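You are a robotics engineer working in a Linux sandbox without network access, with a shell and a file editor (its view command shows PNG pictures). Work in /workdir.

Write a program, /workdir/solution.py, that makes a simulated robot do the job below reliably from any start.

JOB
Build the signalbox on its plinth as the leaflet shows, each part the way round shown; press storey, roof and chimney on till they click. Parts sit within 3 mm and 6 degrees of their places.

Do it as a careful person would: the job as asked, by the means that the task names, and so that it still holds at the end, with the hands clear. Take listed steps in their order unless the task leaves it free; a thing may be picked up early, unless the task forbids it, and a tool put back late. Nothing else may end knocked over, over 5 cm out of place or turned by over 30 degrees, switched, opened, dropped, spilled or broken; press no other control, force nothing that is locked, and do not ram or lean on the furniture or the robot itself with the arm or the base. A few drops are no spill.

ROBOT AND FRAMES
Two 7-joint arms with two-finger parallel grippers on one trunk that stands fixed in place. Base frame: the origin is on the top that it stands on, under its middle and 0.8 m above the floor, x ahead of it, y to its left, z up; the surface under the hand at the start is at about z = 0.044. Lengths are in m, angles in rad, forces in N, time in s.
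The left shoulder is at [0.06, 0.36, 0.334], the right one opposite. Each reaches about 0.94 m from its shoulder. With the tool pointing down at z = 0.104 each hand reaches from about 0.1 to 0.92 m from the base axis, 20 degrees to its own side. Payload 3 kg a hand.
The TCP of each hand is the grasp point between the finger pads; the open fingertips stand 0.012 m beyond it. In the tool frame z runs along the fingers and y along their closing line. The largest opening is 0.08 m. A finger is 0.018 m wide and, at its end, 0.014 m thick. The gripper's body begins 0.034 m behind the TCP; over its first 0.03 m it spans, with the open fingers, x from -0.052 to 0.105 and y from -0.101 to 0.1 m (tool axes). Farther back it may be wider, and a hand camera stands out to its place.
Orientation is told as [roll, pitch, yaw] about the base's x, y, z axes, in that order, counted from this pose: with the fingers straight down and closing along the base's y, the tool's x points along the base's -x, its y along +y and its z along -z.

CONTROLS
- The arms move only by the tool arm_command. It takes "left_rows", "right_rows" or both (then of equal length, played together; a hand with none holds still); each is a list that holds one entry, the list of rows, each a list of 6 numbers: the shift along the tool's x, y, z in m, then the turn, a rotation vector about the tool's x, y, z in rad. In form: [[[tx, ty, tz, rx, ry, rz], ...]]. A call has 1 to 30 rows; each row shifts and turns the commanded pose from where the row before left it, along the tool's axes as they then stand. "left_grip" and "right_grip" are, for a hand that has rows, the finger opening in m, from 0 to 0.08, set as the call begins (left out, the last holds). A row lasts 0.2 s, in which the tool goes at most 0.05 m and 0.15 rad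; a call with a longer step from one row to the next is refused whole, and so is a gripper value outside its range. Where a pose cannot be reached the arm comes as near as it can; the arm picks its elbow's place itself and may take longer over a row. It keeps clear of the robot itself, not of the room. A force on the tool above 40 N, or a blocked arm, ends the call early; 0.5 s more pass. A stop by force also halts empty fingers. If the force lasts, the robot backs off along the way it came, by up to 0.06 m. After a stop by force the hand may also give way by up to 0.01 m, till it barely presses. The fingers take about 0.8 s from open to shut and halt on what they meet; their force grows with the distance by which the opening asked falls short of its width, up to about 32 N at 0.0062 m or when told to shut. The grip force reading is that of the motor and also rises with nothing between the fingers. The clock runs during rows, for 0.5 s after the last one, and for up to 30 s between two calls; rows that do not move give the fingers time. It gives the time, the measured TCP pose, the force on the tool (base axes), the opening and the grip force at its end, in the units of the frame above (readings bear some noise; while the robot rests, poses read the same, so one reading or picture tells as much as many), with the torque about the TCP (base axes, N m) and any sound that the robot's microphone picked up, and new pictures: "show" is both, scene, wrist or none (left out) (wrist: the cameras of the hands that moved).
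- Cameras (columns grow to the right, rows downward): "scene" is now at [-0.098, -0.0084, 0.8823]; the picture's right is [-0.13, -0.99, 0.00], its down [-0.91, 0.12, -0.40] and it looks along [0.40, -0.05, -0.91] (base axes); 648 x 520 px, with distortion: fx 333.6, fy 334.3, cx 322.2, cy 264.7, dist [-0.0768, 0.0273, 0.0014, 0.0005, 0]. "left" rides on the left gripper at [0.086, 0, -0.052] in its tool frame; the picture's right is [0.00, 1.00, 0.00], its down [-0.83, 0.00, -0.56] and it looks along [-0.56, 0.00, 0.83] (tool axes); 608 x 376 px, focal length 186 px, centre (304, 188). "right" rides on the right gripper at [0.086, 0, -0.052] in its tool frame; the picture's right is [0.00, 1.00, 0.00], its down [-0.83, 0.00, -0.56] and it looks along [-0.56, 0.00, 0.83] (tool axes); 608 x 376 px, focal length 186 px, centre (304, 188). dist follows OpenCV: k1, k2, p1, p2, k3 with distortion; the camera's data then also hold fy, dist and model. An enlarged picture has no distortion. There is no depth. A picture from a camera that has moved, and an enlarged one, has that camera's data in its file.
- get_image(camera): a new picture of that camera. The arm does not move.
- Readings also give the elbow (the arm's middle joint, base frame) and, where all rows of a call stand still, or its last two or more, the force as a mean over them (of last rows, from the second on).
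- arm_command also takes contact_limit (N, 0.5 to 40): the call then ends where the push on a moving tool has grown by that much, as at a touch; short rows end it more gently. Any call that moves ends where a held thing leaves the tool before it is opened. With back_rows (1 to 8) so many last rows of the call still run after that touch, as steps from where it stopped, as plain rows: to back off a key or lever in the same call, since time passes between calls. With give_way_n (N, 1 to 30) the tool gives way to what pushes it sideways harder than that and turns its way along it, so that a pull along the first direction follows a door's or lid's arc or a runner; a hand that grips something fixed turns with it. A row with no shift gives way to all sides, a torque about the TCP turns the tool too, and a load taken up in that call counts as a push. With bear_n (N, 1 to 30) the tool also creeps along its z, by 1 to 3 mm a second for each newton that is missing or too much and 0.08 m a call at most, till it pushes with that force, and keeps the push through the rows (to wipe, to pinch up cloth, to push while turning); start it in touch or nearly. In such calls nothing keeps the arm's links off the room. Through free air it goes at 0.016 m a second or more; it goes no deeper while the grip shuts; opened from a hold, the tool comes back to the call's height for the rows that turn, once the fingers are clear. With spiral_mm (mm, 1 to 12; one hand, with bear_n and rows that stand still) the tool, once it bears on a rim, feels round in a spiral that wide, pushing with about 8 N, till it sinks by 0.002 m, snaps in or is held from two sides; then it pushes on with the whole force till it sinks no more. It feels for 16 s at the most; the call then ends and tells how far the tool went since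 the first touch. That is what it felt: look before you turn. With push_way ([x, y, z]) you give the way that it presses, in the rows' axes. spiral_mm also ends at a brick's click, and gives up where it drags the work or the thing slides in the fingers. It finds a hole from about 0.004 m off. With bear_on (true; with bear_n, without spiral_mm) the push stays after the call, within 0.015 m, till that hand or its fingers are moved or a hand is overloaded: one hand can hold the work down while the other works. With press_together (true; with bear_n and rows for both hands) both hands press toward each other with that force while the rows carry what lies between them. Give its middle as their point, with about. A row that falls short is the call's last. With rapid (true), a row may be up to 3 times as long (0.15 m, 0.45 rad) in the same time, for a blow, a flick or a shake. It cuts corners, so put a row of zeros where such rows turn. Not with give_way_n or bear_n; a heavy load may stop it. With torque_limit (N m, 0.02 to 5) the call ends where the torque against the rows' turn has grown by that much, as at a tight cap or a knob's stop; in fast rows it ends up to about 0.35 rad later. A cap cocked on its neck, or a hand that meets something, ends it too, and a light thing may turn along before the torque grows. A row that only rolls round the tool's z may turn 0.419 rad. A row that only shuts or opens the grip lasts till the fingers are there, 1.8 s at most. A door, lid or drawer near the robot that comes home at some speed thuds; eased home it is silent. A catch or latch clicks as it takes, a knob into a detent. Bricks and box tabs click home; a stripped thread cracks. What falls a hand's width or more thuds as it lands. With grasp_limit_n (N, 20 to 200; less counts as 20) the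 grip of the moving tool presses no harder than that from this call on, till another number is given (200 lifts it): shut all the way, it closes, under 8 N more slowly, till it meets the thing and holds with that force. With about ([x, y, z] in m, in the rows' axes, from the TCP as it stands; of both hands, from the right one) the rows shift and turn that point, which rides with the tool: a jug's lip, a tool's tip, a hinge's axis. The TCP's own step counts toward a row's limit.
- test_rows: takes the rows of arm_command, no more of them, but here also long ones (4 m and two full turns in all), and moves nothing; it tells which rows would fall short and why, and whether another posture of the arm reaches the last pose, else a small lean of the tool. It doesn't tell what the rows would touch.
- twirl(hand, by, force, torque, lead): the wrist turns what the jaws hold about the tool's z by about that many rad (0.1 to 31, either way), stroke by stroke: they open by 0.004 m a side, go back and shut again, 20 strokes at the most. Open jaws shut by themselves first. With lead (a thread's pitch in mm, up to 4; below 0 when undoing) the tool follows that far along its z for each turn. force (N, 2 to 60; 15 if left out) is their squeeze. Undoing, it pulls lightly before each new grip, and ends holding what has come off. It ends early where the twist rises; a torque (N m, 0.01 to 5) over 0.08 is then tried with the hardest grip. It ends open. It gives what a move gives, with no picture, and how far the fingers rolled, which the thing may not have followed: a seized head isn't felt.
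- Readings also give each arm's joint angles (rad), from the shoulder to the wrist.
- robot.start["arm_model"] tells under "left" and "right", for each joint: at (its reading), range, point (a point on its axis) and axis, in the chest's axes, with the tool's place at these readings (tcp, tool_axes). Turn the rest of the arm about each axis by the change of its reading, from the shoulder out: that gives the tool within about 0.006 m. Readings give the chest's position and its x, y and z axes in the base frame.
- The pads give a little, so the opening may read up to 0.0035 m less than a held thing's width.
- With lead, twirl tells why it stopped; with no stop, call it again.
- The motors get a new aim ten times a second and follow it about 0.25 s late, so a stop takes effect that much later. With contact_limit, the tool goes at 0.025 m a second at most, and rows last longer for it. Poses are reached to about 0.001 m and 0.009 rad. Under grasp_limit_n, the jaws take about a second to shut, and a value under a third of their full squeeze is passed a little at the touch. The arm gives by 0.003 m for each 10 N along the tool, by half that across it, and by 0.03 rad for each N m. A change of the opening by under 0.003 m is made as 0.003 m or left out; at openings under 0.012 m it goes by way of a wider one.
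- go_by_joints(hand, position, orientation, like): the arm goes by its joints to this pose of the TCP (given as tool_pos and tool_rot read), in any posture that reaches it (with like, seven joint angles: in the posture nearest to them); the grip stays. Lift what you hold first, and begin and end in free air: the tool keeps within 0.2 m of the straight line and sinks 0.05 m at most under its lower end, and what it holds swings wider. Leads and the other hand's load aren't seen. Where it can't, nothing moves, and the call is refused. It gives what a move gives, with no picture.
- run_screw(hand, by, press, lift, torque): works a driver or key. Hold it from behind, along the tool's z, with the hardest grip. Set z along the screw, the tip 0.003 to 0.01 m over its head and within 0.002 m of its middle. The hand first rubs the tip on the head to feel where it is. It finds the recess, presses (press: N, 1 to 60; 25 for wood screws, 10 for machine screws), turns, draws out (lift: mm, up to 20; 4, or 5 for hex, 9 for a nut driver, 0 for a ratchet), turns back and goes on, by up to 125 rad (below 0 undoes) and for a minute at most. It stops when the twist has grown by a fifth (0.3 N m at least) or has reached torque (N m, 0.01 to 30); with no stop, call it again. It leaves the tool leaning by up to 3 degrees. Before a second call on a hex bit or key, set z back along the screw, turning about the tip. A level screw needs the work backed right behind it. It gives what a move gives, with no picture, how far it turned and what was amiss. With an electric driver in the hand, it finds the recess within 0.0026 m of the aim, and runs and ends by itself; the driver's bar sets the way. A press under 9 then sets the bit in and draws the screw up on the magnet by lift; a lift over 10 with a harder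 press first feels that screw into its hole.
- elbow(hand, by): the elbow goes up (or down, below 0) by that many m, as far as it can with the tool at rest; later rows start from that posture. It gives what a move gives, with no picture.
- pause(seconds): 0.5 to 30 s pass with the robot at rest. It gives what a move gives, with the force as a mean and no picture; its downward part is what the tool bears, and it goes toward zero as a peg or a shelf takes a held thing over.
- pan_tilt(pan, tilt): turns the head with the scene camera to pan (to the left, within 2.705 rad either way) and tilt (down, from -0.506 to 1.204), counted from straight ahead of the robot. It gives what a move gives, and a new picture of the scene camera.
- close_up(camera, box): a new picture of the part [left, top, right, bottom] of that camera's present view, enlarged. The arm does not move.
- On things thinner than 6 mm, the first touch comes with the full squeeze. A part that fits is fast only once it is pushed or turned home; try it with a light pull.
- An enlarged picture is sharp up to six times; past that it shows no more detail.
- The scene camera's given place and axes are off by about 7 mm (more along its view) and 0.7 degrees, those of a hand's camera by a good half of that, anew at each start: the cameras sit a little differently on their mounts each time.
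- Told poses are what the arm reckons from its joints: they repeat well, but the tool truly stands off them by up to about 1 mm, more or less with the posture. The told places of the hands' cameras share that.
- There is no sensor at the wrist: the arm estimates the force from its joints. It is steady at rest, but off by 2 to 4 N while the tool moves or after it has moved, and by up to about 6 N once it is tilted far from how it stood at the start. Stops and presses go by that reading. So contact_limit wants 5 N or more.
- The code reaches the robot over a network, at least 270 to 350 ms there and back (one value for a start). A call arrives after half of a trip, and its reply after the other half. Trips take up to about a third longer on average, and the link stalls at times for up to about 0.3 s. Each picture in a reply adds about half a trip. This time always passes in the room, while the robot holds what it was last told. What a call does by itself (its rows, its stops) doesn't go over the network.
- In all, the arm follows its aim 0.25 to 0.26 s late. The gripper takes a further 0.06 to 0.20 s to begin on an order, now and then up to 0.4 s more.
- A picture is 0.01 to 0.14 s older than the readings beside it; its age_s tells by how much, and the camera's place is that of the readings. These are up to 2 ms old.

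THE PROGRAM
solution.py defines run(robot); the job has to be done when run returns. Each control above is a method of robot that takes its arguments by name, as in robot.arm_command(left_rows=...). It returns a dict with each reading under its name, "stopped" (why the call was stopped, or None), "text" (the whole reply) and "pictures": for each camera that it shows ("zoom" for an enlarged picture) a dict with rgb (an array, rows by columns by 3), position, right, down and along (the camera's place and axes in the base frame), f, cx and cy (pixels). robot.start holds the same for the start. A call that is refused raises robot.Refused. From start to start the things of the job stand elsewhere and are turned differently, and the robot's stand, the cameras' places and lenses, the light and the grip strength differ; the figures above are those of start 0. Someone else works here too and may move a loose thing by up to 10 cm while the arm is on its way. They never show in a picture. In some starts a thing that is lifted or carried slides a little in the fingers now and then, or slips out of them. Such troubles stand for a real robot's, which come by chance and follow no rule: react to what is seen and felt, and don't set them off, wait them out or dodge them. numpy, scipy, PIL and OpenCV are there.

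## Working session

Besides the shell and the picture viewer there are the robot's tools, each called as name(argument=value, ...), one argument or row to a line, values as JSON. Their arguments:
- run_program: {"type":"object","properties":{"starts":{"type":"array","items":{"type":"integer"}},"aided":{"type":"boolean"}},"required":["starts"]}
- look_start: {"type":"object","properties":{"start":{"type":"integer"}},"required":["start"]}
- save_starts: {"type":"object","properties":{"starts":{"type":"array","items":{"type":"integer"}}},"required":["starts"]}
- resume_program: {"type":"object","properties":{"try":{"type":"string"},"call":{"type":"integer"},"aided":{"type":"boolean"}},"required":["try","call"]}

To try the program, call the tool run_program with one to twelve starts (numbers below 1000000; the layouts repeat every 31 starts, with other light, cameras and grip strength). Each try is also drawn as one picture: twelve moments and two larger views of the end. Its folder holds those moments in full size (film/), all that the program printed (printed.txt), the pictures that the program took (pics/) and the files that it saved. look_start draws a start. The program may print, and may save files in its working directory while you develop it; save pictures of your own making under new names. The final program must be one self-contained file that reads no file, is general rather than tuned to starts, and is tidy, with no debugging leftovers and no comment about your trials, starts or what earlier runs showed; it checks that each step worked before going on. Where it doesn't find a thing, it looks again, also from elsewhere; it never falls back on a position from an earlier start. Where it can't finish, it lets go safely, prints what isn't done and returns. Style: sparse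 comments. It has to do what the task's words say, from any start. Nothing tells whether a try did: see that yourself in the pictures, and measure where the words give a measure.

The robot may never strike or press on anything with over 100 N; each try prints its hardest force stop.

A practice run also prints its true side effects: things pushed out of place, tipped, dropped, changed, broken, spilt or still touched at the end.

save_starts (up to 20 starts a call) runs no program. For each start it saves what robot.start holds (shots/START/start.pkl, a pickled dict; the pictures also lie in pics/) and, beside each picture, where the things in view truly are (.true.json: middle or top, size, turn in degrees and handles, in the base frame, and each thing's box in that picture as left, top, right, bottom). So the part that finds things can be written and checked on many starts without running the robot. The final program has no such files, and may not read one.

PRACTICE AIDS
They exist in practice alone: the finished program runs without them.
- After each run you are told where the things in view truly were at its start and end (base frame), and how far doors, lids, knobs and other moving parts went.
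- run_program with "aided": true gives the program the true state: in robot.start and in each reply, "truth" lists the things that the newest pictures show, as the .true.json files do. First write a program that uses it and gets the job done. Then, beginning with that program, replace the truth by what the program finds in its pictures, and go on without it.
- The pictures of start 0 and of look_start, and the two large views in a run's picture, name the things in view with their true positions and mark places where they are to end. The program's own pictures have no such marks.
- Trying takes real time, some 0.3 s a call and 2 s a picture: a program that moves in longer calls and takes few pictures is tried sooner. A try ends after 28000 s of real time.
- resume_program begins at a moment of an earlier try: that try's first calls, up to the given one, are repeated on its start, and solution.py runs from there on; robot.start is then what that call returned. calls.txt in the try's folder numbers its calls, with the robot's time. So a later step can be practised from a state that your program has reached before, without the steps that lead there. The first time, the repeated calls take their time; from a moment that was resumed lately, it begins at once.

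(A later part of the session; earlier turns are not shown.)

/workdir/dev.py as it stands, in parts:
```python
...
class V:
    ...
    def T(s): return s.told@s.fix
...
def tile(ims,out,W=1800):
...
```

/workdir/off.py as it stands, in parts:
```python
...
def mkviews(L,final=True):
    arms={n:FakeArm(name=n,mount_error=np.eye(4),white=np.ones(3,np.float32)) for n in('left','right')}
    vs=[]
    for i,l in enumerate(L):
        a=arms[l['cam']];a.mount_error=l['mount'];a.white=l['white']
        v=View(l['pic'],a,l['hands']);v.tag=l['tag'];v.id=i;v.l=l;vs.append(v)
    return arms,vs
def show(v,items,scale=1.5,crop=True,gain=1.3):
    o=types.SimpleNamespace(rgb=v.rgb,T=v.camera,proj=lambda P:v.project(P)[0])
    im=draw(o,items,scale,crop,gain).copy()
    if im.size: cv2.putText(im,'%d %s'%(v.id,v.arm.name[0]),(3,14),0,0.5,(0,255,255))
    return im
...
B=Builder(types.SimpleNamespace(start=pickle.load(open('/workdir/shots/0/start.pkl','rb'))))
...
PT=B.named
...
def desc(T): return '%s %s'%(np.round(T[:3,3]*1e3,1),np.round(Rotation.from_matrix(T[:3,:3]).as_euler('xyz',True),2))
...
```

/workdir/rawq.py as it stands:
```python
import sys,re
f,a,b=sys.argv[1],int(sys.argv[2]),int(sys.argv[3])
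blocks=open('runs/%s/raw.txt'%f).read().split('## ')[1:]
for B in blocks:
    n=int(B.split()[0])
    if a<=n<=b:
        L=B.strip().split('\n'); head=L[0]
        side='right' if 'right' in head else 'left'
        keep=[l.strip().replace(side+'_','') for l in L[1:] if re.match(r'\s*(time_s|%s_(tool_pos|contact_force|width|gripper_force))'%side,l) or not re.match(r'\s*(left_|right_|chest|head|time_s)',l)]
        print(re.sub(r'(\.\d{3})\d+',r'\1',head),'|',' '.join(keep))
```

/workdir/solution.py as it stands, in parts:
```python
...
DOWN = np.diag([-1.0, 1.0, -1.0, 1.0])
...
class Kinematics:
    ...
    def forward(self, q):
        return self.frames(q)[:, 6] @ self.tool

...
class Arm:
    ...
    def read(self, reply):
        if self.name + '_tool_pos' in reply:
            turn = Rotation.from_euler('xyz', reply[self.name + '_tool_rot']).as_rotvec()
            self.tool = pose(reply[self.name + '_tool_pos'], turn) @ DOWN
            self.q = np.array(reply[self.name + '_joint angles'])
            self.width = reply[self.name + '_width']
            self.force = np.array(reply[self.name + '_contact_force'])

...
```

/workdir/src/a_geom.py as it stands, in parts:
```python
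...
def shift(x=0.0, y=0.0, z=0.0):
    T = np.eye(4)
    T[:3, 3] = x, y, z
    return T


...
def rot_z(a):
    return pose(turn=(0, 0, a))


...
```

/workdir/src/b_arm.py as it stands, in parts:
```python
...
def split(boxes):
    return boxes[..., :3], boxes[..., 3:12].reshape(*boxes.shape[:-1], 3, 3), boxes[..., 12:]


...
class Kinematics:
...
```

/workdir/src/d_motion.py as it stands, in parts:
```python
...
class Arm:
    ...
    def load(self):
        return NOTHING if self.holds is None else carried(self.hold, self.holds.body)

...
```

View /workdir/v/f33.png

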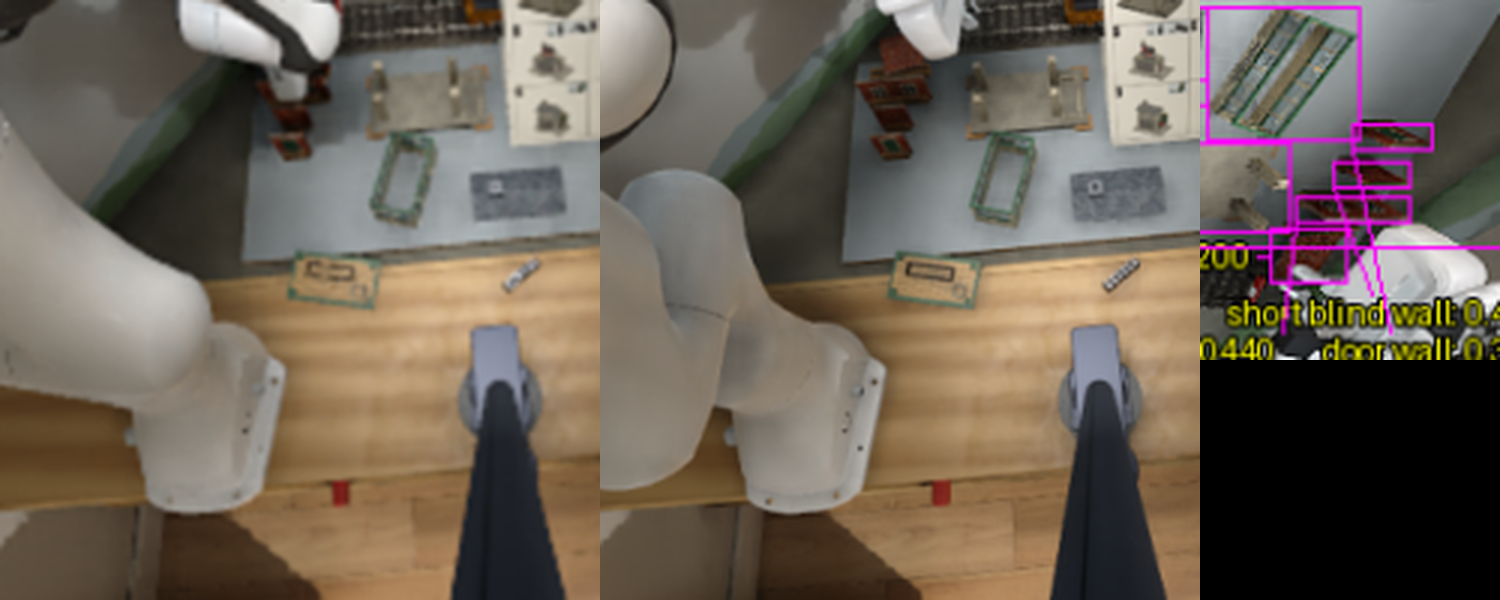

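```bash
cd /workdir && python3 - <<'EOF'
import re
src=''.join(open('src/%s.py'%n).read() for n in ('a_geom','b_arm'))
open('solution.py','w').write(src+'''

def run(robot):
    s=robot.start
    print(s['left_tool_pos'],s['left_width'],s['time_s'])
    r=robot.go_by_joints(hand='left',position=[0.4595134933173213, 0.12710246384793394, 0.16888454826187488],orientation=[0.133,0.367,1.845],like=[1.77,0.10,-1.32,2.5,0.82,0.74,1.69])
    print(r['time_s'],r['left_tool_pos'],r['left_width'],r['stopped'],r['left_joint angles'])
''')
EOF
cat > t5.py <<'EOF'
from off import *
k=B.left.kin
a=np.array([0.522, 0.117, -0.038, 2.375, 0.258, 0.304, -1.328]);b=np.array([1.623, 0.103, -1.171, 2.484, 0.756, 0.691, 1.337])
for s in (1.1,1.12,1.13):
    q=a+(b-a)*s;T=k.forward(q)[0];print(np.round(q,3),desc(T@DOWN),Rotation.from_matrix((T@DOWN)[:3,:3]).as_euler('xyz'))
EOF
python3 t5.py
```

```text
[ 1.733  0.102 -1.284  2.495  0.806  0.73   1.604] [461.5 124.8 175.6] [ 12.42  20.01 105.  ] [0.217 0.349 1.833]
[ 1.755  0.101 -1.307  2.497  0.816  0.737  1.657] [459.6 124.2 175.8] [ 14.11  19.55 108.72] [0.246 0.341 1.898]
[ 1.766  0.101 -1.318  2.498  0.821  0.741  1.683] [458.7 123.9 175.9] [ 14.95  19.27 110.57] [0.261 0.336 1.93 ]
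```

```bash
cd /workdir && cat > solution.py <<'EOF'
def run(robot):
    s=robot.start
    print(s['left_tool_pos'],s['left_width'],s['time_s'])
    r=robot.go_by_joints(hand='left',position=[0.4707, 0.1271, 0.1748],orientation=[0.07, 0.359, 1.503],like=[1.623, 0.103, -1.171, 2.484, 0.756, 0.691, 1.337])
    print(r['time_s'],r['left_tool_pos'],r['left_width'],r['stopped'],r['left_joint angles'])
EOF
```

```text
(no output)
```

resume_program(
  try="013_start33",
  call=68,
)

```text
start 33: the program ran to its end; ended at 154 s after 1 calls; force stops 0; side effects: none; picture: runs/014_start33/film.png
truly, at the start (base frame, m): long blind wall middle [0.497, 0.26, 0.044], turned -90.0 degrees; short blind wall middle [0.407, 0.26, 0.044], turned -90.0 degrees; door wall middle [0.362, 0.26, 0.044], turned -90.0 degrees; window wall middle [0.452, 0.26, 0.044], turned -90.0 degrees; plank floor middle [0.173, 0.205, 0.013], turned 78.0 degrees; lever frame middle [0.158, -0.042, 0.02], turned 126.0 degrees; black model heater middle [0.253, -0.455, 0.036], turned 141.0 degrees; green staircase middle [0.161, -0.225, 0.032], turned -67.0 degrees; glazed storey middle [0.295, 0.103, 0.042], turned -17.0 degrees; slate roof middle [0.269, -0.048, 0.031], turned -90.0 degrees; brick chimney middle [0.273, -0.273, 0.022], turned -175.0 degrees; stick push rod middle [0.655, -0.417, 0.261], turned to 0.0 degrees (shut 0.0, open 80.0); digger stick middle [0.628, -0.412, 0.229], turned to -0.0 degrees (shut 0.0, open 28.0); stick servo horn middle [0.661, -0.42, 0.237], turned to -0.0 degrees (shut 0.0, open 80.0); servo horn middle [0.626, -0.425, 0.238], turned to -0.0 degrees (shut 0.0, open 80.0); servo push rod middle [0.612, -0.422, 0.214],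 turned to 0.0 degrees (shut 0.0, open 80.0)
truly, at the end (base frame, m): long blind wall middle [0.547, 0.269, 0.018], turned -149.0 degrees; short blind wall middle [0.407, 0.26, 0.044], turned -90.0 degrees; door wall middle [0.362, 0.26, 0.044], turned -90.0 degrees; window wall middle [0.452, 0.26, 0.044], turned -90.0 degrees; plank floor middle [0.173, 0.205, 0.013], turned 78.0 degrees; lever frame middle [0.158, -0.042, 0.02], turned 126.0 degrees; black model heater middle [0.253, -0.455, 0.036], turned 141.0 degrees; green staircase middle [0.161, -0.225, 0.032], turned -67.0 degrees; glazed storey middle [0.295, 0.103, 0.042], turned -17.0 degrees; slate roof middle [0.269, -0.048, 0.031], turned -90.0 degrees; brick chimney middle [0.273, -0.273, 0.022], turned -175.0 degrees; stone plinth middle [0.429, 0.068, 0.049], turned -90.0 degrees; yellow wagon fourth wheelset middle [0.594, -0.009, 0.024], turned to -0.0 degrees (shut 0.0, open 360.0); signalbox kit board middle [0.367, -0.07, 0.015], turned -90.0 degrees; tied bundle of pipes middle [0.577, -0.117, 0.072], turned -90.0 degrees; pipe with the small wire loop middle [0.613, -0.105, 0.071], turned -90.0 degrees
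truly, parts that move: stick push rod turns from 0 (shut) to 80 (open) degrees: 0 at the start, 0 to 0 on the way, 0 at the end; digger stick turns from 0 (shut) to 28 (open) degrees: -0 at the start, -0 to -0 on the way, -0 at the end; stick servo horn turns from 0 (shut) to 80 (open) degrees: -0 at the start, -0 to -0 on the way, -0 at the end; servo horn turns from 0 (shut) to 80 (open) degrees: -0 at the start, -0 to -0 on the way, -0 at the end; servo push rod turns from 0 (shut) to 80 (open) degrees: 0 at the start, 0 to 0 on the way, 0 at the end; yellow wagon fourth wheelset turns from 0 (shut) to 360 (open) degrees: -0 at the start, -0 to -0 on the way, -0 at the end; bucket link turns from 0 (shut) to 80 (open) degrees: 0 at the start, 0 to 0 on the way, 0 at the end; bucket rocker turns from 0 (shut) to 80 (open) degrees: -0 at the start, -0 to -0 on the way, -0 at the end
[0.5669, 0.0998, 0.217] 0.0035 149.0
153.7 [0.4731, 0.1272, 0.1745] 0.0 stopped (left hand): the held thing left the tool; the commanded pose is now the measured one [1.517, 0.113, -1.073, 2.459, 0.717, 0.73, 1.306]
```

View /workdir/runs/014_start33/film.png

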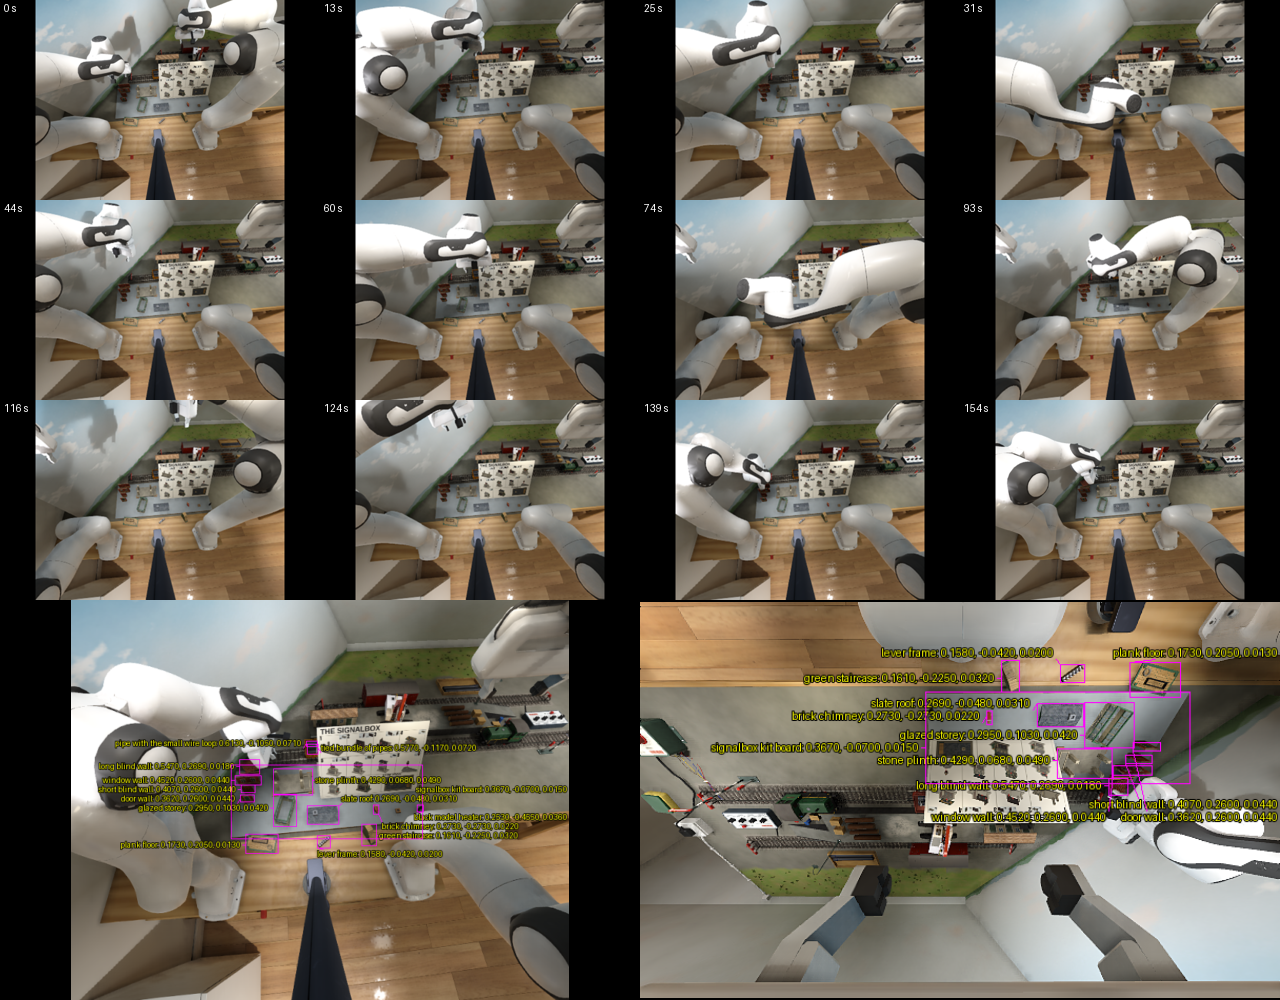

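```bash
cd /workdir && cat src/a_geom.py src/b_arm.py > solution.py && cat >> solution.py <<'EOF'

def run(robot):
    s=robot.start
    import pickle
    a=np.array(s['left_joint angles']);b=np.array([1.623, 0.103, -1.171, 2.484, 0.756, 0.691, 1.337])
    model=s.get('arm_model') or pickle.load(open('/workdir/shots/2/start.pkl','rb'))['arm_model']
    k=Kinematics(model['left'],np.array(s['chest position']))
    for q in np.linspace(a,b,7)[1:]:
        T=k.forward(q)[0]
        r=robot.go_by_joints(hand='left',position=T[:3,3].tolist(),orientation=Rotation.from_matrix((T@DOWN)[:3,:3]).as_euler('xyz').tolist(),like=q.tolist())
        print(r['time_s'],r['left_tool_pos'],r['left_width'],r['stopped'],np.round(r['left_joint angles']-q,2))
EOF
```

```text
(no output)
```

resume_program(
  try="013_start33",
  call=68,
)

```text
start 33: the program ran to its end; ended at 159 s after 6 calls; force stops 0; side effects: sb back is still touched; picture: runs/015_start33/film.png
truly, at the start (base frame, m): long blind wall middle [0.497, 0.26, 0.044], turned -90.0 degrees; short blind wall middle [0.407, 0.26, 0.044], turned -90.0 degrees; door wall middle [0.362, 0.26, 0.044], turned -90.0 degrees; window wall middle [0.452, 0.26, 0.044], turned -90.0 degrees; plank floor middle [0.173, 0.205, 0.013], turned 78.0 degrees; lever frame middle [0.158, -0.042, 0.02], turned 126.0 degrees; black model heater middle [0.253, -0.455, 0.036], turned 141.0 degrees; green staircase middle [0.161, -0.225, 0.032], turned -67.0 degrees; glazed storey middle [0.295, 0.103, 0.042], turned -17.0 degrees; slate roof middle [0.269, -0.048, 0.031], turned -90.0 degrees; brick chimney middle [0.273, -0.273, 0.022], turned -175.0 degrees; stick push rod middle [0.655, -0.417, 0.261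], turned to 0.0 degrees (shut 0.0, open 80.0); digger stick middle [0.628, -0.412, 0.229], turned to -0.0 degrees (shut 0.0, open 28.0); stick servo horn middle [0.661, -0.42, 0.237], turned to -0.0 degrees (shut 0.0, open 80.0); servo horn middle [0.626, -0.425, 0.238], turned to -0.0 degrees (shut 0.0, open 80.0); servo push rod middle [0.612, -0.422, 0.214], turned to 0.0 degrees (shut 0.0, open 80.0)
truly, at the end (base frame, m): long blind wall middle [0.47, 0.11, 0.171], turned 86.0 degrees; short blind wall middle [0.407, 0.26, 0.044], turned -90.0 degrees; door wall middle [0.362, 0.26, 0.044], turned -90.0 degrees; window wall middle [0.452, 0.26, 0.044], turned -90.0 degrees; plank floor middle [0.173, 0.205, 0.013], turned 78.0 degrees; lever frame middle [0.158, -0.042, 0.02], turned 126.0 degrees; black model heater middle [0.253, -0.455, 0.036], turned 141.0 degrees; green staircase middle [0.161, -0.225, 0.032], turned -67.0 degrees; glazed storey middle [0.295, 0.103, 0.042], turned -17.0 degrees; slate roof middle [0.269, -0.048, 0.031], turned -90.0 degrees; brick chimney middle [0.273, -0.273, 0.022], turned -175.0 degrees; stone plinth middle [0.429, 0.068, 0.049], turned -90.0 degrees; yellow wagon fourth wheelset middle [0.594, -0.009, 0.024], turned to -0.0 degrees (shut 0.0, open 360.0); signalbox kit board middle [0.367, -0.07, 0.015], turned -90.0 degrees; tied bundle of pipes middle [0.577, -0.117, 0.072], turned -90.0 degrees; pipe with the small wire loop middle [0.613, -0.105, 0.071], turned -90.0 degrees
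truly, parts that move: stick push rod turns from 0 (shut) to 80 (open) degrees: 0 at the start, 0 to 0 on the way, 0 at the end; digger stick turns from 0 (shut) to 28 (open) degrees: -0 at the start, -0 to -0 on the way, -0 at the end; stick servo horn turns from 0 (shut) to 80 (open) degrees: -0 at the start, -0 to -0 on the way, -0 at the end; servo horn turns from 0 (shut) to 80 (open) degrees: -0 at the start, -0 to -0 on the way, -0 at the end; servo push rod turns from 0 (shut) to 80 (open) degrees: 0 at the start, 0 to 0 on the way, 0 at the end; yellow wagon fourth wheelset turns from 0 (shut) to 360 (open) degrees: -0 at the start, -0 to -0 on the way, -0 at the end
150.7 [0.5517, 0.1094, 0.2029] 0.0035 None [ 0.02  0.   -0.02 -0.   -0.    0.01 -0.  ]
152.6 [0.536, 0.1185, 0.192] 0.0035 None [-0.03 -0.    0.03 -0.   -0.01  0.   -0.  ]
154.2 [0.5199, 0.1245, 0.1848] 0.0035 None [ 0.   -0.   -0.01 -0.   -0.    0.   -0.01]
155.9 [0.5038, 0.1276, 0.1784] 0.0035 None [-0.07 -0.01  0.08  0.   -0.01 -0.    0.01]
157.6 [0.4867, 0.1281, 0.1758] 0.0035 None [-0.09 -0.01  0.09  0.   -0.03 -0.01  0.02]
159.2 [0.4713, 0.1265, 0.1748] 0.0035 None [-0.08 -0.02  0.08  0.   -0.02 -0.01  0.01]
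```

```bash
cd /workdir && sed -i 's/for q in np.linspace(a,b,7)\[1:\]:/for q in list(np.linspace(a,b,7)[1:])+[a+(b-a)*s for s in (1.15,1.3,1.15,1.0,0.8)]:/' solution.py
```

```text
(no output)
```

resume_program(
  try="013_start33",
  call=68,
)

```text
start 33: the program ran to its end; ended at 167 s after 11 calls; force stops 0; side effects: sb back is still touched; picture: runs/016_start33/film.png
truly, at the start (base frame, m): long blind wall middle [0.497, 0.26, 0.044], turned -90.0 degrees; short blind wall middle [0.407, 0.26, 0.044], turned -90.0 degrees; door wall middle [0.362, 0.26, 0.044], turned -90.0 degrees; window wall middle [0.452, 0.26, 0.044], turned -90.0 degrees; plank floor middle [0.173, 0.205, 0.013], turned 78.0 degrees; lever frame middle [0.158, -0.042, 0.02], turned 126.0 degrees; black model heater middle [0.253, -0.455, 0.036], turned 141.0 degrees; green staircase middle [0.161, -0.225, 0.032], turned -67.0 degrees; glazed storey middle [0.295, 0.103, 0.042], turned -17.0 degrees; slate roof middle [0.269, -0.048, 0.031], turned -90.0 degrees; brick chimney middle [0.273, -0.273, 0.022], turned -175.0 degrees; stick push rod middle [0.655, -0.417, 0.261], turned to 0.0 degrees (shut 0.0, open 80.0); digger stick middle [0.628, -0.412, 0.229], turned to -0.0 degrees (shut 0.0, open 28.0); stick servo horn middle [0.661, -0.42, 0.237], turned to -0.0 degrees (shut 0.0, open 80.0); servo horn middle [0.626, -0.425, 0.238], turned to -0.0 degrees (shut 0.0, open 80.0); servo push rod middle [0.612, -0.422, 0.214], turned to 0.0 degrees (shut 0.0, open 80.0)
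truly, at the end (base frame, m): long blind wall middle [0.481, 0.115, 0.171], turned 50.0 degrees; short blind wall middle [0.407, 0.26, 0.044], turned -90.0 degrees; door wall middle [0.362, 0.26, 0.044], turned -90.0 degrees; window wall middle [0.452, 0.26, 0.044], turned -90.0 degrees; plank floor middle [0.173, 0.205, 0.013], turned 78.0 degrees; lever frame middle [0.158, -0.042, 0.02], turned 126.0 degrees; black model heater middle [0.253, -0.455, 0.036], turned 141.0 degrees; green staircase middle [0.161, -0.225, 0.032], turned -67.0 degrees; glazed storey middle [0.295, 0.103, 0.042], turned -17.0 degrees; slate roof middle [0.269, -0.048, 0.031], turned -90.0 degrees; brick chimney middle [0.273, -0.273, 0.022], turned -175.0 degrees; stone plinth middle [0.429, 0.068, 0.049], turned -90.0 degrees; yellow wagon fourth wheelset middle [0.594, -0.009, 0.024], turned to -0.0 degrees (shut 0.0, open 360.0); tied bundle of pipes middle [0.577, -0.117, 0.072], turned -90.0 degrees; signalbox kit board middle [0.367, -0.07, 0.015], turned -90.0 degrees; pipe with the small wire loop middle [0.613, -0.105, 0.071], turned -90.0 degrees
truly, parts that move: stick push rod turns from 0 (shut) to 80 (open) degrees: 0 at the start, 0 to 0 on the way, 0 at the end; digger stick turns from 0 (shut) to 28 (open) degrees: -0 at the start, -0 to -0 on the way, -0 at the end; stick servo horn turns from 0 (shut) to 80 (open) degrees: -0 at the start, -0 to -0 on the way, -0 at the end; servo horn turns from 0 (shut) to 80 (open) degrees: -0 at the start, -0 to -0 on the way, -0 at the end; servo push rod turns from 0 (shut) to 80 (open) degrees: 0 at the start, 0 to 0 on the way, 0 at the end; yellow wagon fourth wheelset turns from 0 (shut) to 360 (open) degrees: -0 at the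 start, -0 to -0 on the way, -0 at the end
150.7 [0.5517, 0.1094, 0.2029] 0.0035 None [ 0.02  0.   -0.02 -0.   -0.    0.01 -0.  ]
152.4 [0.5361, 0.118, 0.192] 0.0035 None [-0.03 -0.    0.03 -0.   -0.01  0.    0.  ]
154.0 [0.5203, 0.1236, 0.1842] 0.0035 None [-0.  0.  0. -0. -0. -0.  0.]
155.7 [0.504, 0.1274, 0.179] 0.0035 None [-0.06 -0.01  0.06 -0.   -0.02 -0.    0.01]
157.3 [0.4869, 0.1282, 0.1759] 0.0035 None [-0.08 -0.01  0.08  0.   -0.02 -0.01  0.01]
159.0 [0.4708, 0.1266, 0.175] 0.0035 None [-0.08 -0.02  0.08  0.   -0.02 -0.01  0.01]
160.6 [0.4567, 0.1228, 0.176] 0.0035 None [-0.04 -0.02  0.04  0.   -0.02 -0.02  0.01]
162.1 [0.4433, 0.1176, 0.1786] 0.0035 None [ 0.01  0.11 -0.02 -0.02  0.1   0.09 -0.06]
163.6 [0.4563, 0.1232, 0.1758] 0.0035 None [-0.04 -0.02  0.05  0.   -0.03 -0.01  0.02]
165.2 [0.4716, 0.1271, 0.1751] 0.0035 None [-0.01 -0.    0.01  0.   -0.01 -0.    0.01]
167.0 [0.4905, 0.1283, 0.1765] 0.0035 None [-0.06 -0.01  0.06  0.   -0.02 -0.01  0.02]
```

```bash
cd /workdir && cat > t5.py <<'EOF'
from off import *
import re,sys
for f in sys.argv[1:]:
    prev=None;out=[]
    for Bk in open('runs/%s/raw.txt'%f).read().split('## ')[1:]:
        t=float(re.search(r'time_s: (\S+)',Bk)[1]);q={s:np.array(eval(re.search(s+r'_joint angles: (.*)',Bk)[1])) for s in('left','right')}
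        n=int(Bk.split()[0])
        if 'go_by_joints' in Bk.split('\n')[0] and prev and prev[2]==n-1:
            s='left' if "'left'" in Bk.split('\n')[0] else 'right'
            k=getattr(B,s).kin;P=k.forward(np.linspace(prev[1][s],q[s],20))[:,:3,3]
            out.append((np.abs(q[s]-prev[1][s]).max(),np.linalg.norm(np.diff(P,axis=0),axis=1).sum(),t-prev[0],n,np.abs(q[s]-prev[1][s]).argmax()))
        prev=t,q,n
    print(' | '.join('%.2f %.2f %.1f n%d j%d'%o for o in sorted(out)))
EOF
python3 t5.py 013_start33 013_start36
```

```text
0.28 0.14 2.3 n3 j1 | 0.29 0.14 1.9 n2 j1 | 0.34 0.21 2.5 n68 j4 | 0.35 0.09 1.8 n54 j6 | 0.35 0.08 1.6 n55 j6 | 0.42 0.20 1.8 n4 j5 | 0.59 0.41 2.0 n57 j1 | 0.59 0.13 1.9 n34 j6 | 0.61 0.13 2.2 n33 j6 | 0.70 0.20 2.6 n53 j6 | 0.86 0.46 3.3 n35 j0 | 0.89 0.15 2.3 n62 j5 | 0.93 0.17 2.5 n18 j0 | 0.96 0.43 2.5 n56 j6 | 1.99 0.26 3.7 n15 j6 | 2.67 0.11 4.6 n69 j6 | 3.12 0.06 5.3 n46 j6
0.03 0.01 1.3 n103 j5 | 0.13 0.06 1.3 n91 j1 | 0.13 0.06 1.3 n159 j5 | 0.14 0.06 1.4 n86 j1 | 0.14 0.06 1.4 n165 j1 | 0.15 0.06 1.3 n211 j2 | 0.15 0.06 2.1 n69 j5 | 0.15 0.06 1.4 n120 j5 | 0.15 0.06 1.4 n97 j5 | 0.20 0.06 1.5 n172 j1 | 0.21 0.06 1.5 n128 j6 | 0.21 0.06 1.4 n125 j6 | 0.23 0.08 2.6 n155 j1 | 0.24 0.07 1.5 n156 j1 | 0.29 0.14 1.5 n3 j5 | 0.30 0.14 2.6 n2 j5 | 0.32 0.22 2.3 n68 j5 | 0.32 0.10 1.6 n179 j2 | 0.35 0.08 1.5 n55 j6 | 0.36 0.09 1.9 n54 j6 | 0.42 0.18 1.9 n135 j1 | 0.44 0.12 1.6 n178 j6 | 0.45 0.31 1.9 n94 j5 | 0.47 0.17 2.3 n154 j1 | 0.50 0.12 1.7 n137 j6 | 0.50 0.23 1.9 n4 j0 | 0.54 0.25 1.9 n85 j4 | 0.55 0.25 1.8 n119 j4 | 0.58 0.41 2.0 n57 j1 | 0.59 0.13 1.9 n34 j6 | 0.60 0.22 2.0 n95 j4 | 0.61 0.13 2.2 n33 j6 | 0.67 0.10 2.1 n121 j5 | 0.69 0.18 2.2 n18 j0 | 0.70 0.20 2.6 n53 j6 | 0.72 0.18 2.3 n157 j6 | 0.80 0.16 2.2 n158 j5 | 0.80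 0.15 2.1 n62 j5 | 0.81 0.15 2.4 n176 j4 | 0.85 0.12 2.4 n196 j5 | 0.85 0.55 2.5 n204 j1 | 0.85 0.46 3.4 n35 j0 | 0.86 0.45 2.7 n203 j1 | 0.87 0.36 3.0 n193 j4 | 0.88 0.24 2.3 n136 j5 | 0.95 0.39 2.6 n140 j1 | 0.96 0.43 2.6 n56 j6 | 1.10 0.24 2.9 n90 j4 | 1.10 0.28 2.5 n96 j6 | 1.31 0.46 2.8 n194 j6 | 1.34 0.27 2.8 n195 j6 | 1.53 0.08 3.1 n87 j6 | 1.55 0.50 3.2 n177 j5 | 1.74 0.14 3.4 n162 j6 | 2.00 0.19 3.9 n210 j6 | 2.06 0.06 3.9 n124 j6 | 2.17 0.14 3.9 n199 j6 | 2.27 0.17 4.1 n129 j6 | 2.42 0.27 4.3 n15 j6 | 2.75 0.19 4.7 n173 j6 | 3.12 0.06 5.2 n46 j6 | 4.27 0.21 6.8 n166 j6
```

```bash
cd /workdir
cat dev.py | head -60; cat > t5.py <<'EOF'
from off import *
L=load('013_start36');arms,vs=mkviews(L);K=L[-1]['poses']['plinth'][0]
ims=[]
for i,n in ((21,'long blind wall'),(22,'long blind wall'),(28,'long blind wall'),(29,'long blind wall'),(64,'door wall'),(65,'door wall')):
    p=PT[n];T=K@p.seat if i>25 else shift(.497,.26,.014)@rot_z(np.pi/2)
    ims.append(show(vs[i],[(p.shape,T)],1.0,False))
cv2.imwrite('v/a.png',tile(ims,2)[...,::-1])
EOF
python3 t5.py
```

```text
import pickle,sys,os
exec(open('/workdir/src/a_geom.py').read())
np.set_printoptions(precision=3,suppress=True,linewidth=160)
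def load(run): return pickle.load(open(f'/workdir/runs/{run}/log.pkl','rb'))
class V:
    def __init__(s,l):
        p=l['pic'];s.l=l;s.hand=l['cam'];s.rgb=p['rgb'];s.f=p['f'];s.c=np.array([p['cx'],p['cy']])-HALF
        C=np.eye(4);C[:3,:3]=Rotation.from_matrix(np.c_[p['right'],p['down'],p['along']]).as_matrix();C[:3,3]=p['position'];s.told=C
        s.img=cv2.GaussianBlur(np.sqrt(s.rgb.astype(np.float32)/255+0.01),(0,0),0.8);s.fix=np.eye(4)
    @property
    def T(s): return s.told@s.fix
    def proj(s,P):
        q=apply(inv(s.T),P);return q[:,:2]/q[:,2:]*s.f+s.c
    def ray(s,uv): return s.T[:3,:3]@np.r_[(np.array(uv)-s.c)/s.f,1]
HALF=0.5
def visible(sh,T,v): return sh.edges_seen(apply(inv(T),v.T[:3,3]))
def draw(v,items,scale=2,crop=True,gain=1.4,margin=25):
    im=cv2.resize(np.clip(255*(v.rgb[...,::-1]/255.)**(1/gain),0,255).astype(np.uint8),None,fx=scale,fy=scale,interpolation=cv2.INTER_CUBIC)
    allp=[]
    for sh,T in items:
        ok=visible(sh,T,v);uv=(v.proj(apply(T,sh.points[ok]))+0.5)*scale-0.5;allp.append(uv)
        for u in uv:
            if abs(u).max()<1e4: cv2.circle(im,(int(u[0]*16),int(u[1]*16)),14,(255,255,0),-1,cv2.LINE_AA,4)
    if crop:
        a=np.vstack(allp);lo=np.clip(a.min(0)-margin,0,None).astype(int);hi=(a.max(0)+margin).astype(int)
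        im=im[lo[1]:hi[1],lo[0]:hi[0]]
    return im
def tile(ims,out,W=1800):
    rows=[[]];w=0
    for i in ims:
        if i.size==0: continue
        if w+i.shape[1]>W and rows[-1]: rows.append([]);w=0
        rows[-1].append(i);w+=i.shape[1]
    Wm=max(sum(i.shape[1] for i in r) for r in rows)
    M=np.zeros((sum(max(i.shape[0] for i in r) for r in rows),Wm,3),np.uint8);y=0
    for r in rows:
        x=0
        for i in r: M[y:y+i.shape[0],x:x+i.shape[1]]=i;x+=i.shape[1]
        y+=max(i.shape[0] for i in r)
    cv2.imwrite(out,M)
def match(v,P,D,R):
    u=v.proj(P);t=unit(v.proj(P+D*1e-4)-u);n=np.c_[-t[:,1],t[:,0]]
    s=np.arange(-R-2,R+2.01,1.0)
    g=u[:,None,None]+s[None,:,None,None]*n[:,None,None]+np.array([-3,-1.5,0,1.5,3])[None,None,:,None]*t[:,None,None]
    g=g.reshape(len(P),-1,2).astype(np.float32)
    pr=cv2.remap(v.img,g[...,0],g[...,1],cv2.INTER_LINEAR,borderMode=cv2.BORDER_REPLICATE).reshape(len(P),len(s),5,3).mean(2)
    e=np.linalg.norm(pr[:,2:]-pr[:,:-2],axis=2);s=s[1:-1]
    pk=(e[:,1:-1]>=e[:,:-2])&(e[:,1:-1]>e[:,2:])
    sc=np.where(pk,np.minimum(e[:,1:-1],0.12)*np.exp(-0.5*(s[1:-1]/(0.55*R))**2),0)
    k=sc.argmax(1)+1;i=np.arange(len(P))
    a,b,c=e[i,k-1],e[i,k],e[i,k+1]
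    off=s[k]+np.clip(0.5*(a-c)/np.minimum(a-2*b+c,-1e-9),-.5,.5)
    w=np.clip((b-0.012)/0.04,0,1)*(sc.max(1)>0)*(u>3).all(1)*(u<np.array(v.rgb.shape[1::-1])-4).all(1)
    return u+off[:,None]*n,n,w
def bundle(make,par,free,T,views,Rs,calib=(),jitter=0,verbose=True,prior=1.0):
    """make(par)->pieces. Fits pose, free params, camera fixes, optional per-view jitter."""
    par=dict(par);hands=list(calib)
    for R in Rs:
        pcs=make(par);sh=Shape(pcs,2.0)
        # derivative of edge points wrt params through the corners of their piecesTraceback (most recent call last):
  File "/workdir/t5.py", line 7, in <module>
    cv2.imwrite('v/a.png',tile(ims,2)[...,::-1])
                          ~~~~^^^^^^^
  File "/workdir/dev.py", line 40, in tile
    cv2.imwrite(out,M)
    ~~~~~~~~~~~^^^^^^^
cv2.error: OpenCV(4.12.0) :-1: error: (-5:Bad argument) in function 'imwrite'
> Overload resolution failed:
>  - Expected 'filename' to be a str or path-like object
>  - Expected 'filename' to be a str or path-like object
```

View /workdir/v/a.png

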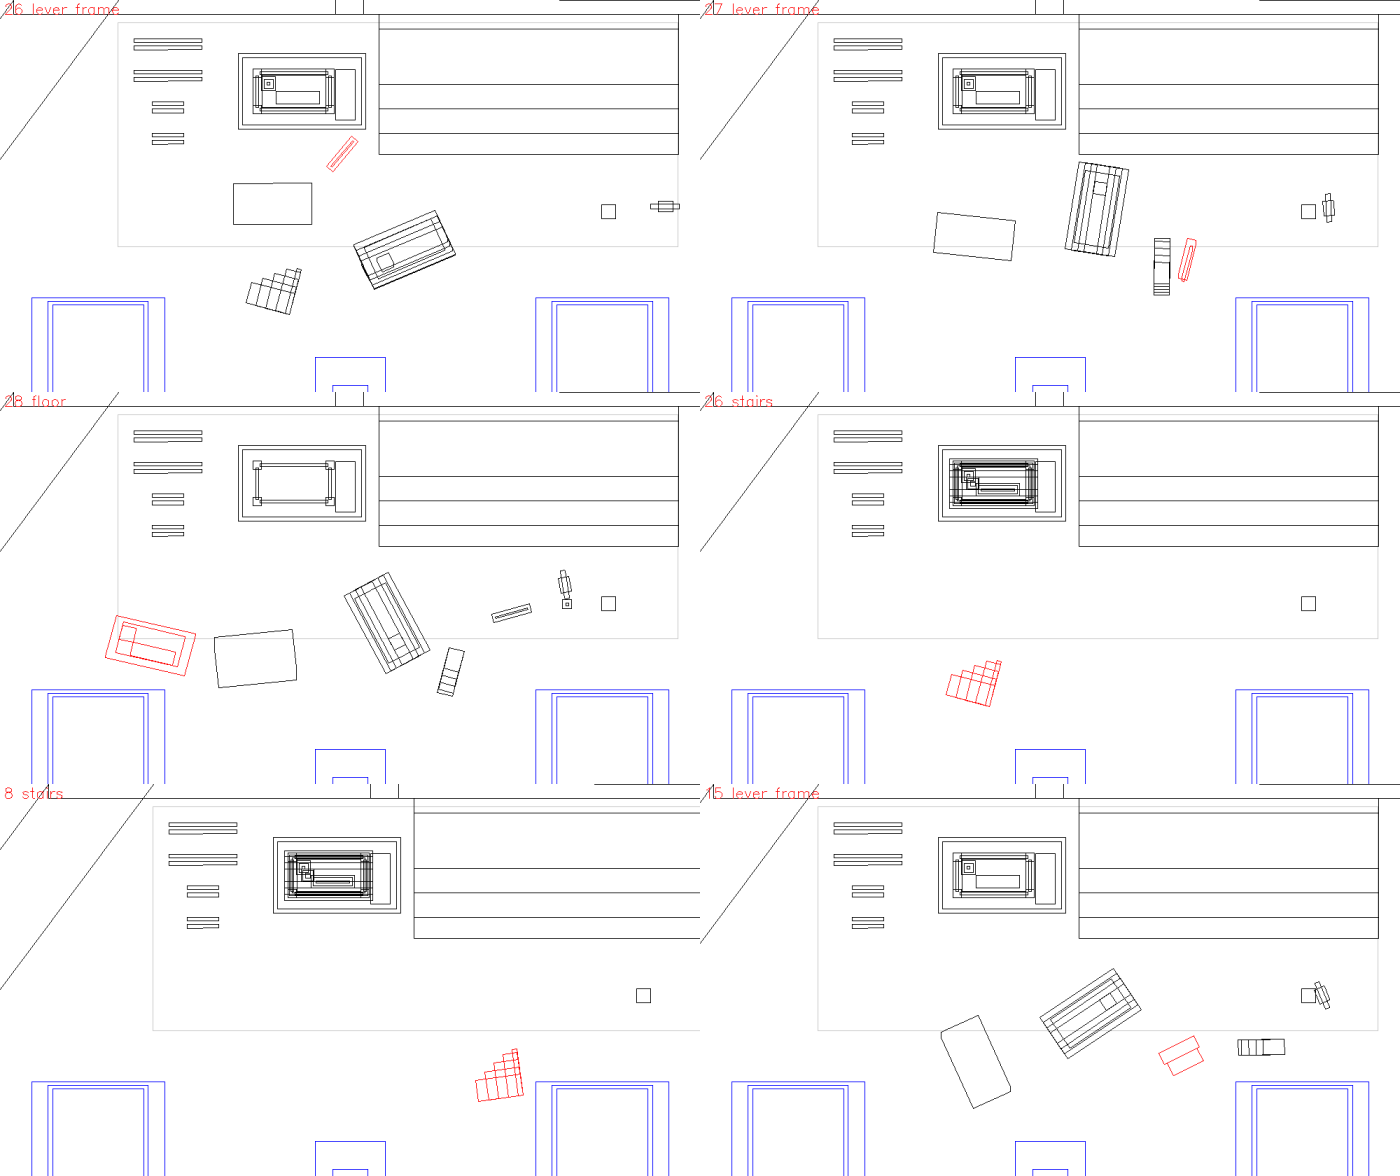

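```bash
cd /workdir && sed -i "s#^cv2.imwrite('v/a.png',tile(ims,2)\[...,::-1\])#tile(ims,'v/a.png',1300)#" t5.py && python3 t5.py
```

```text
(no output)
```

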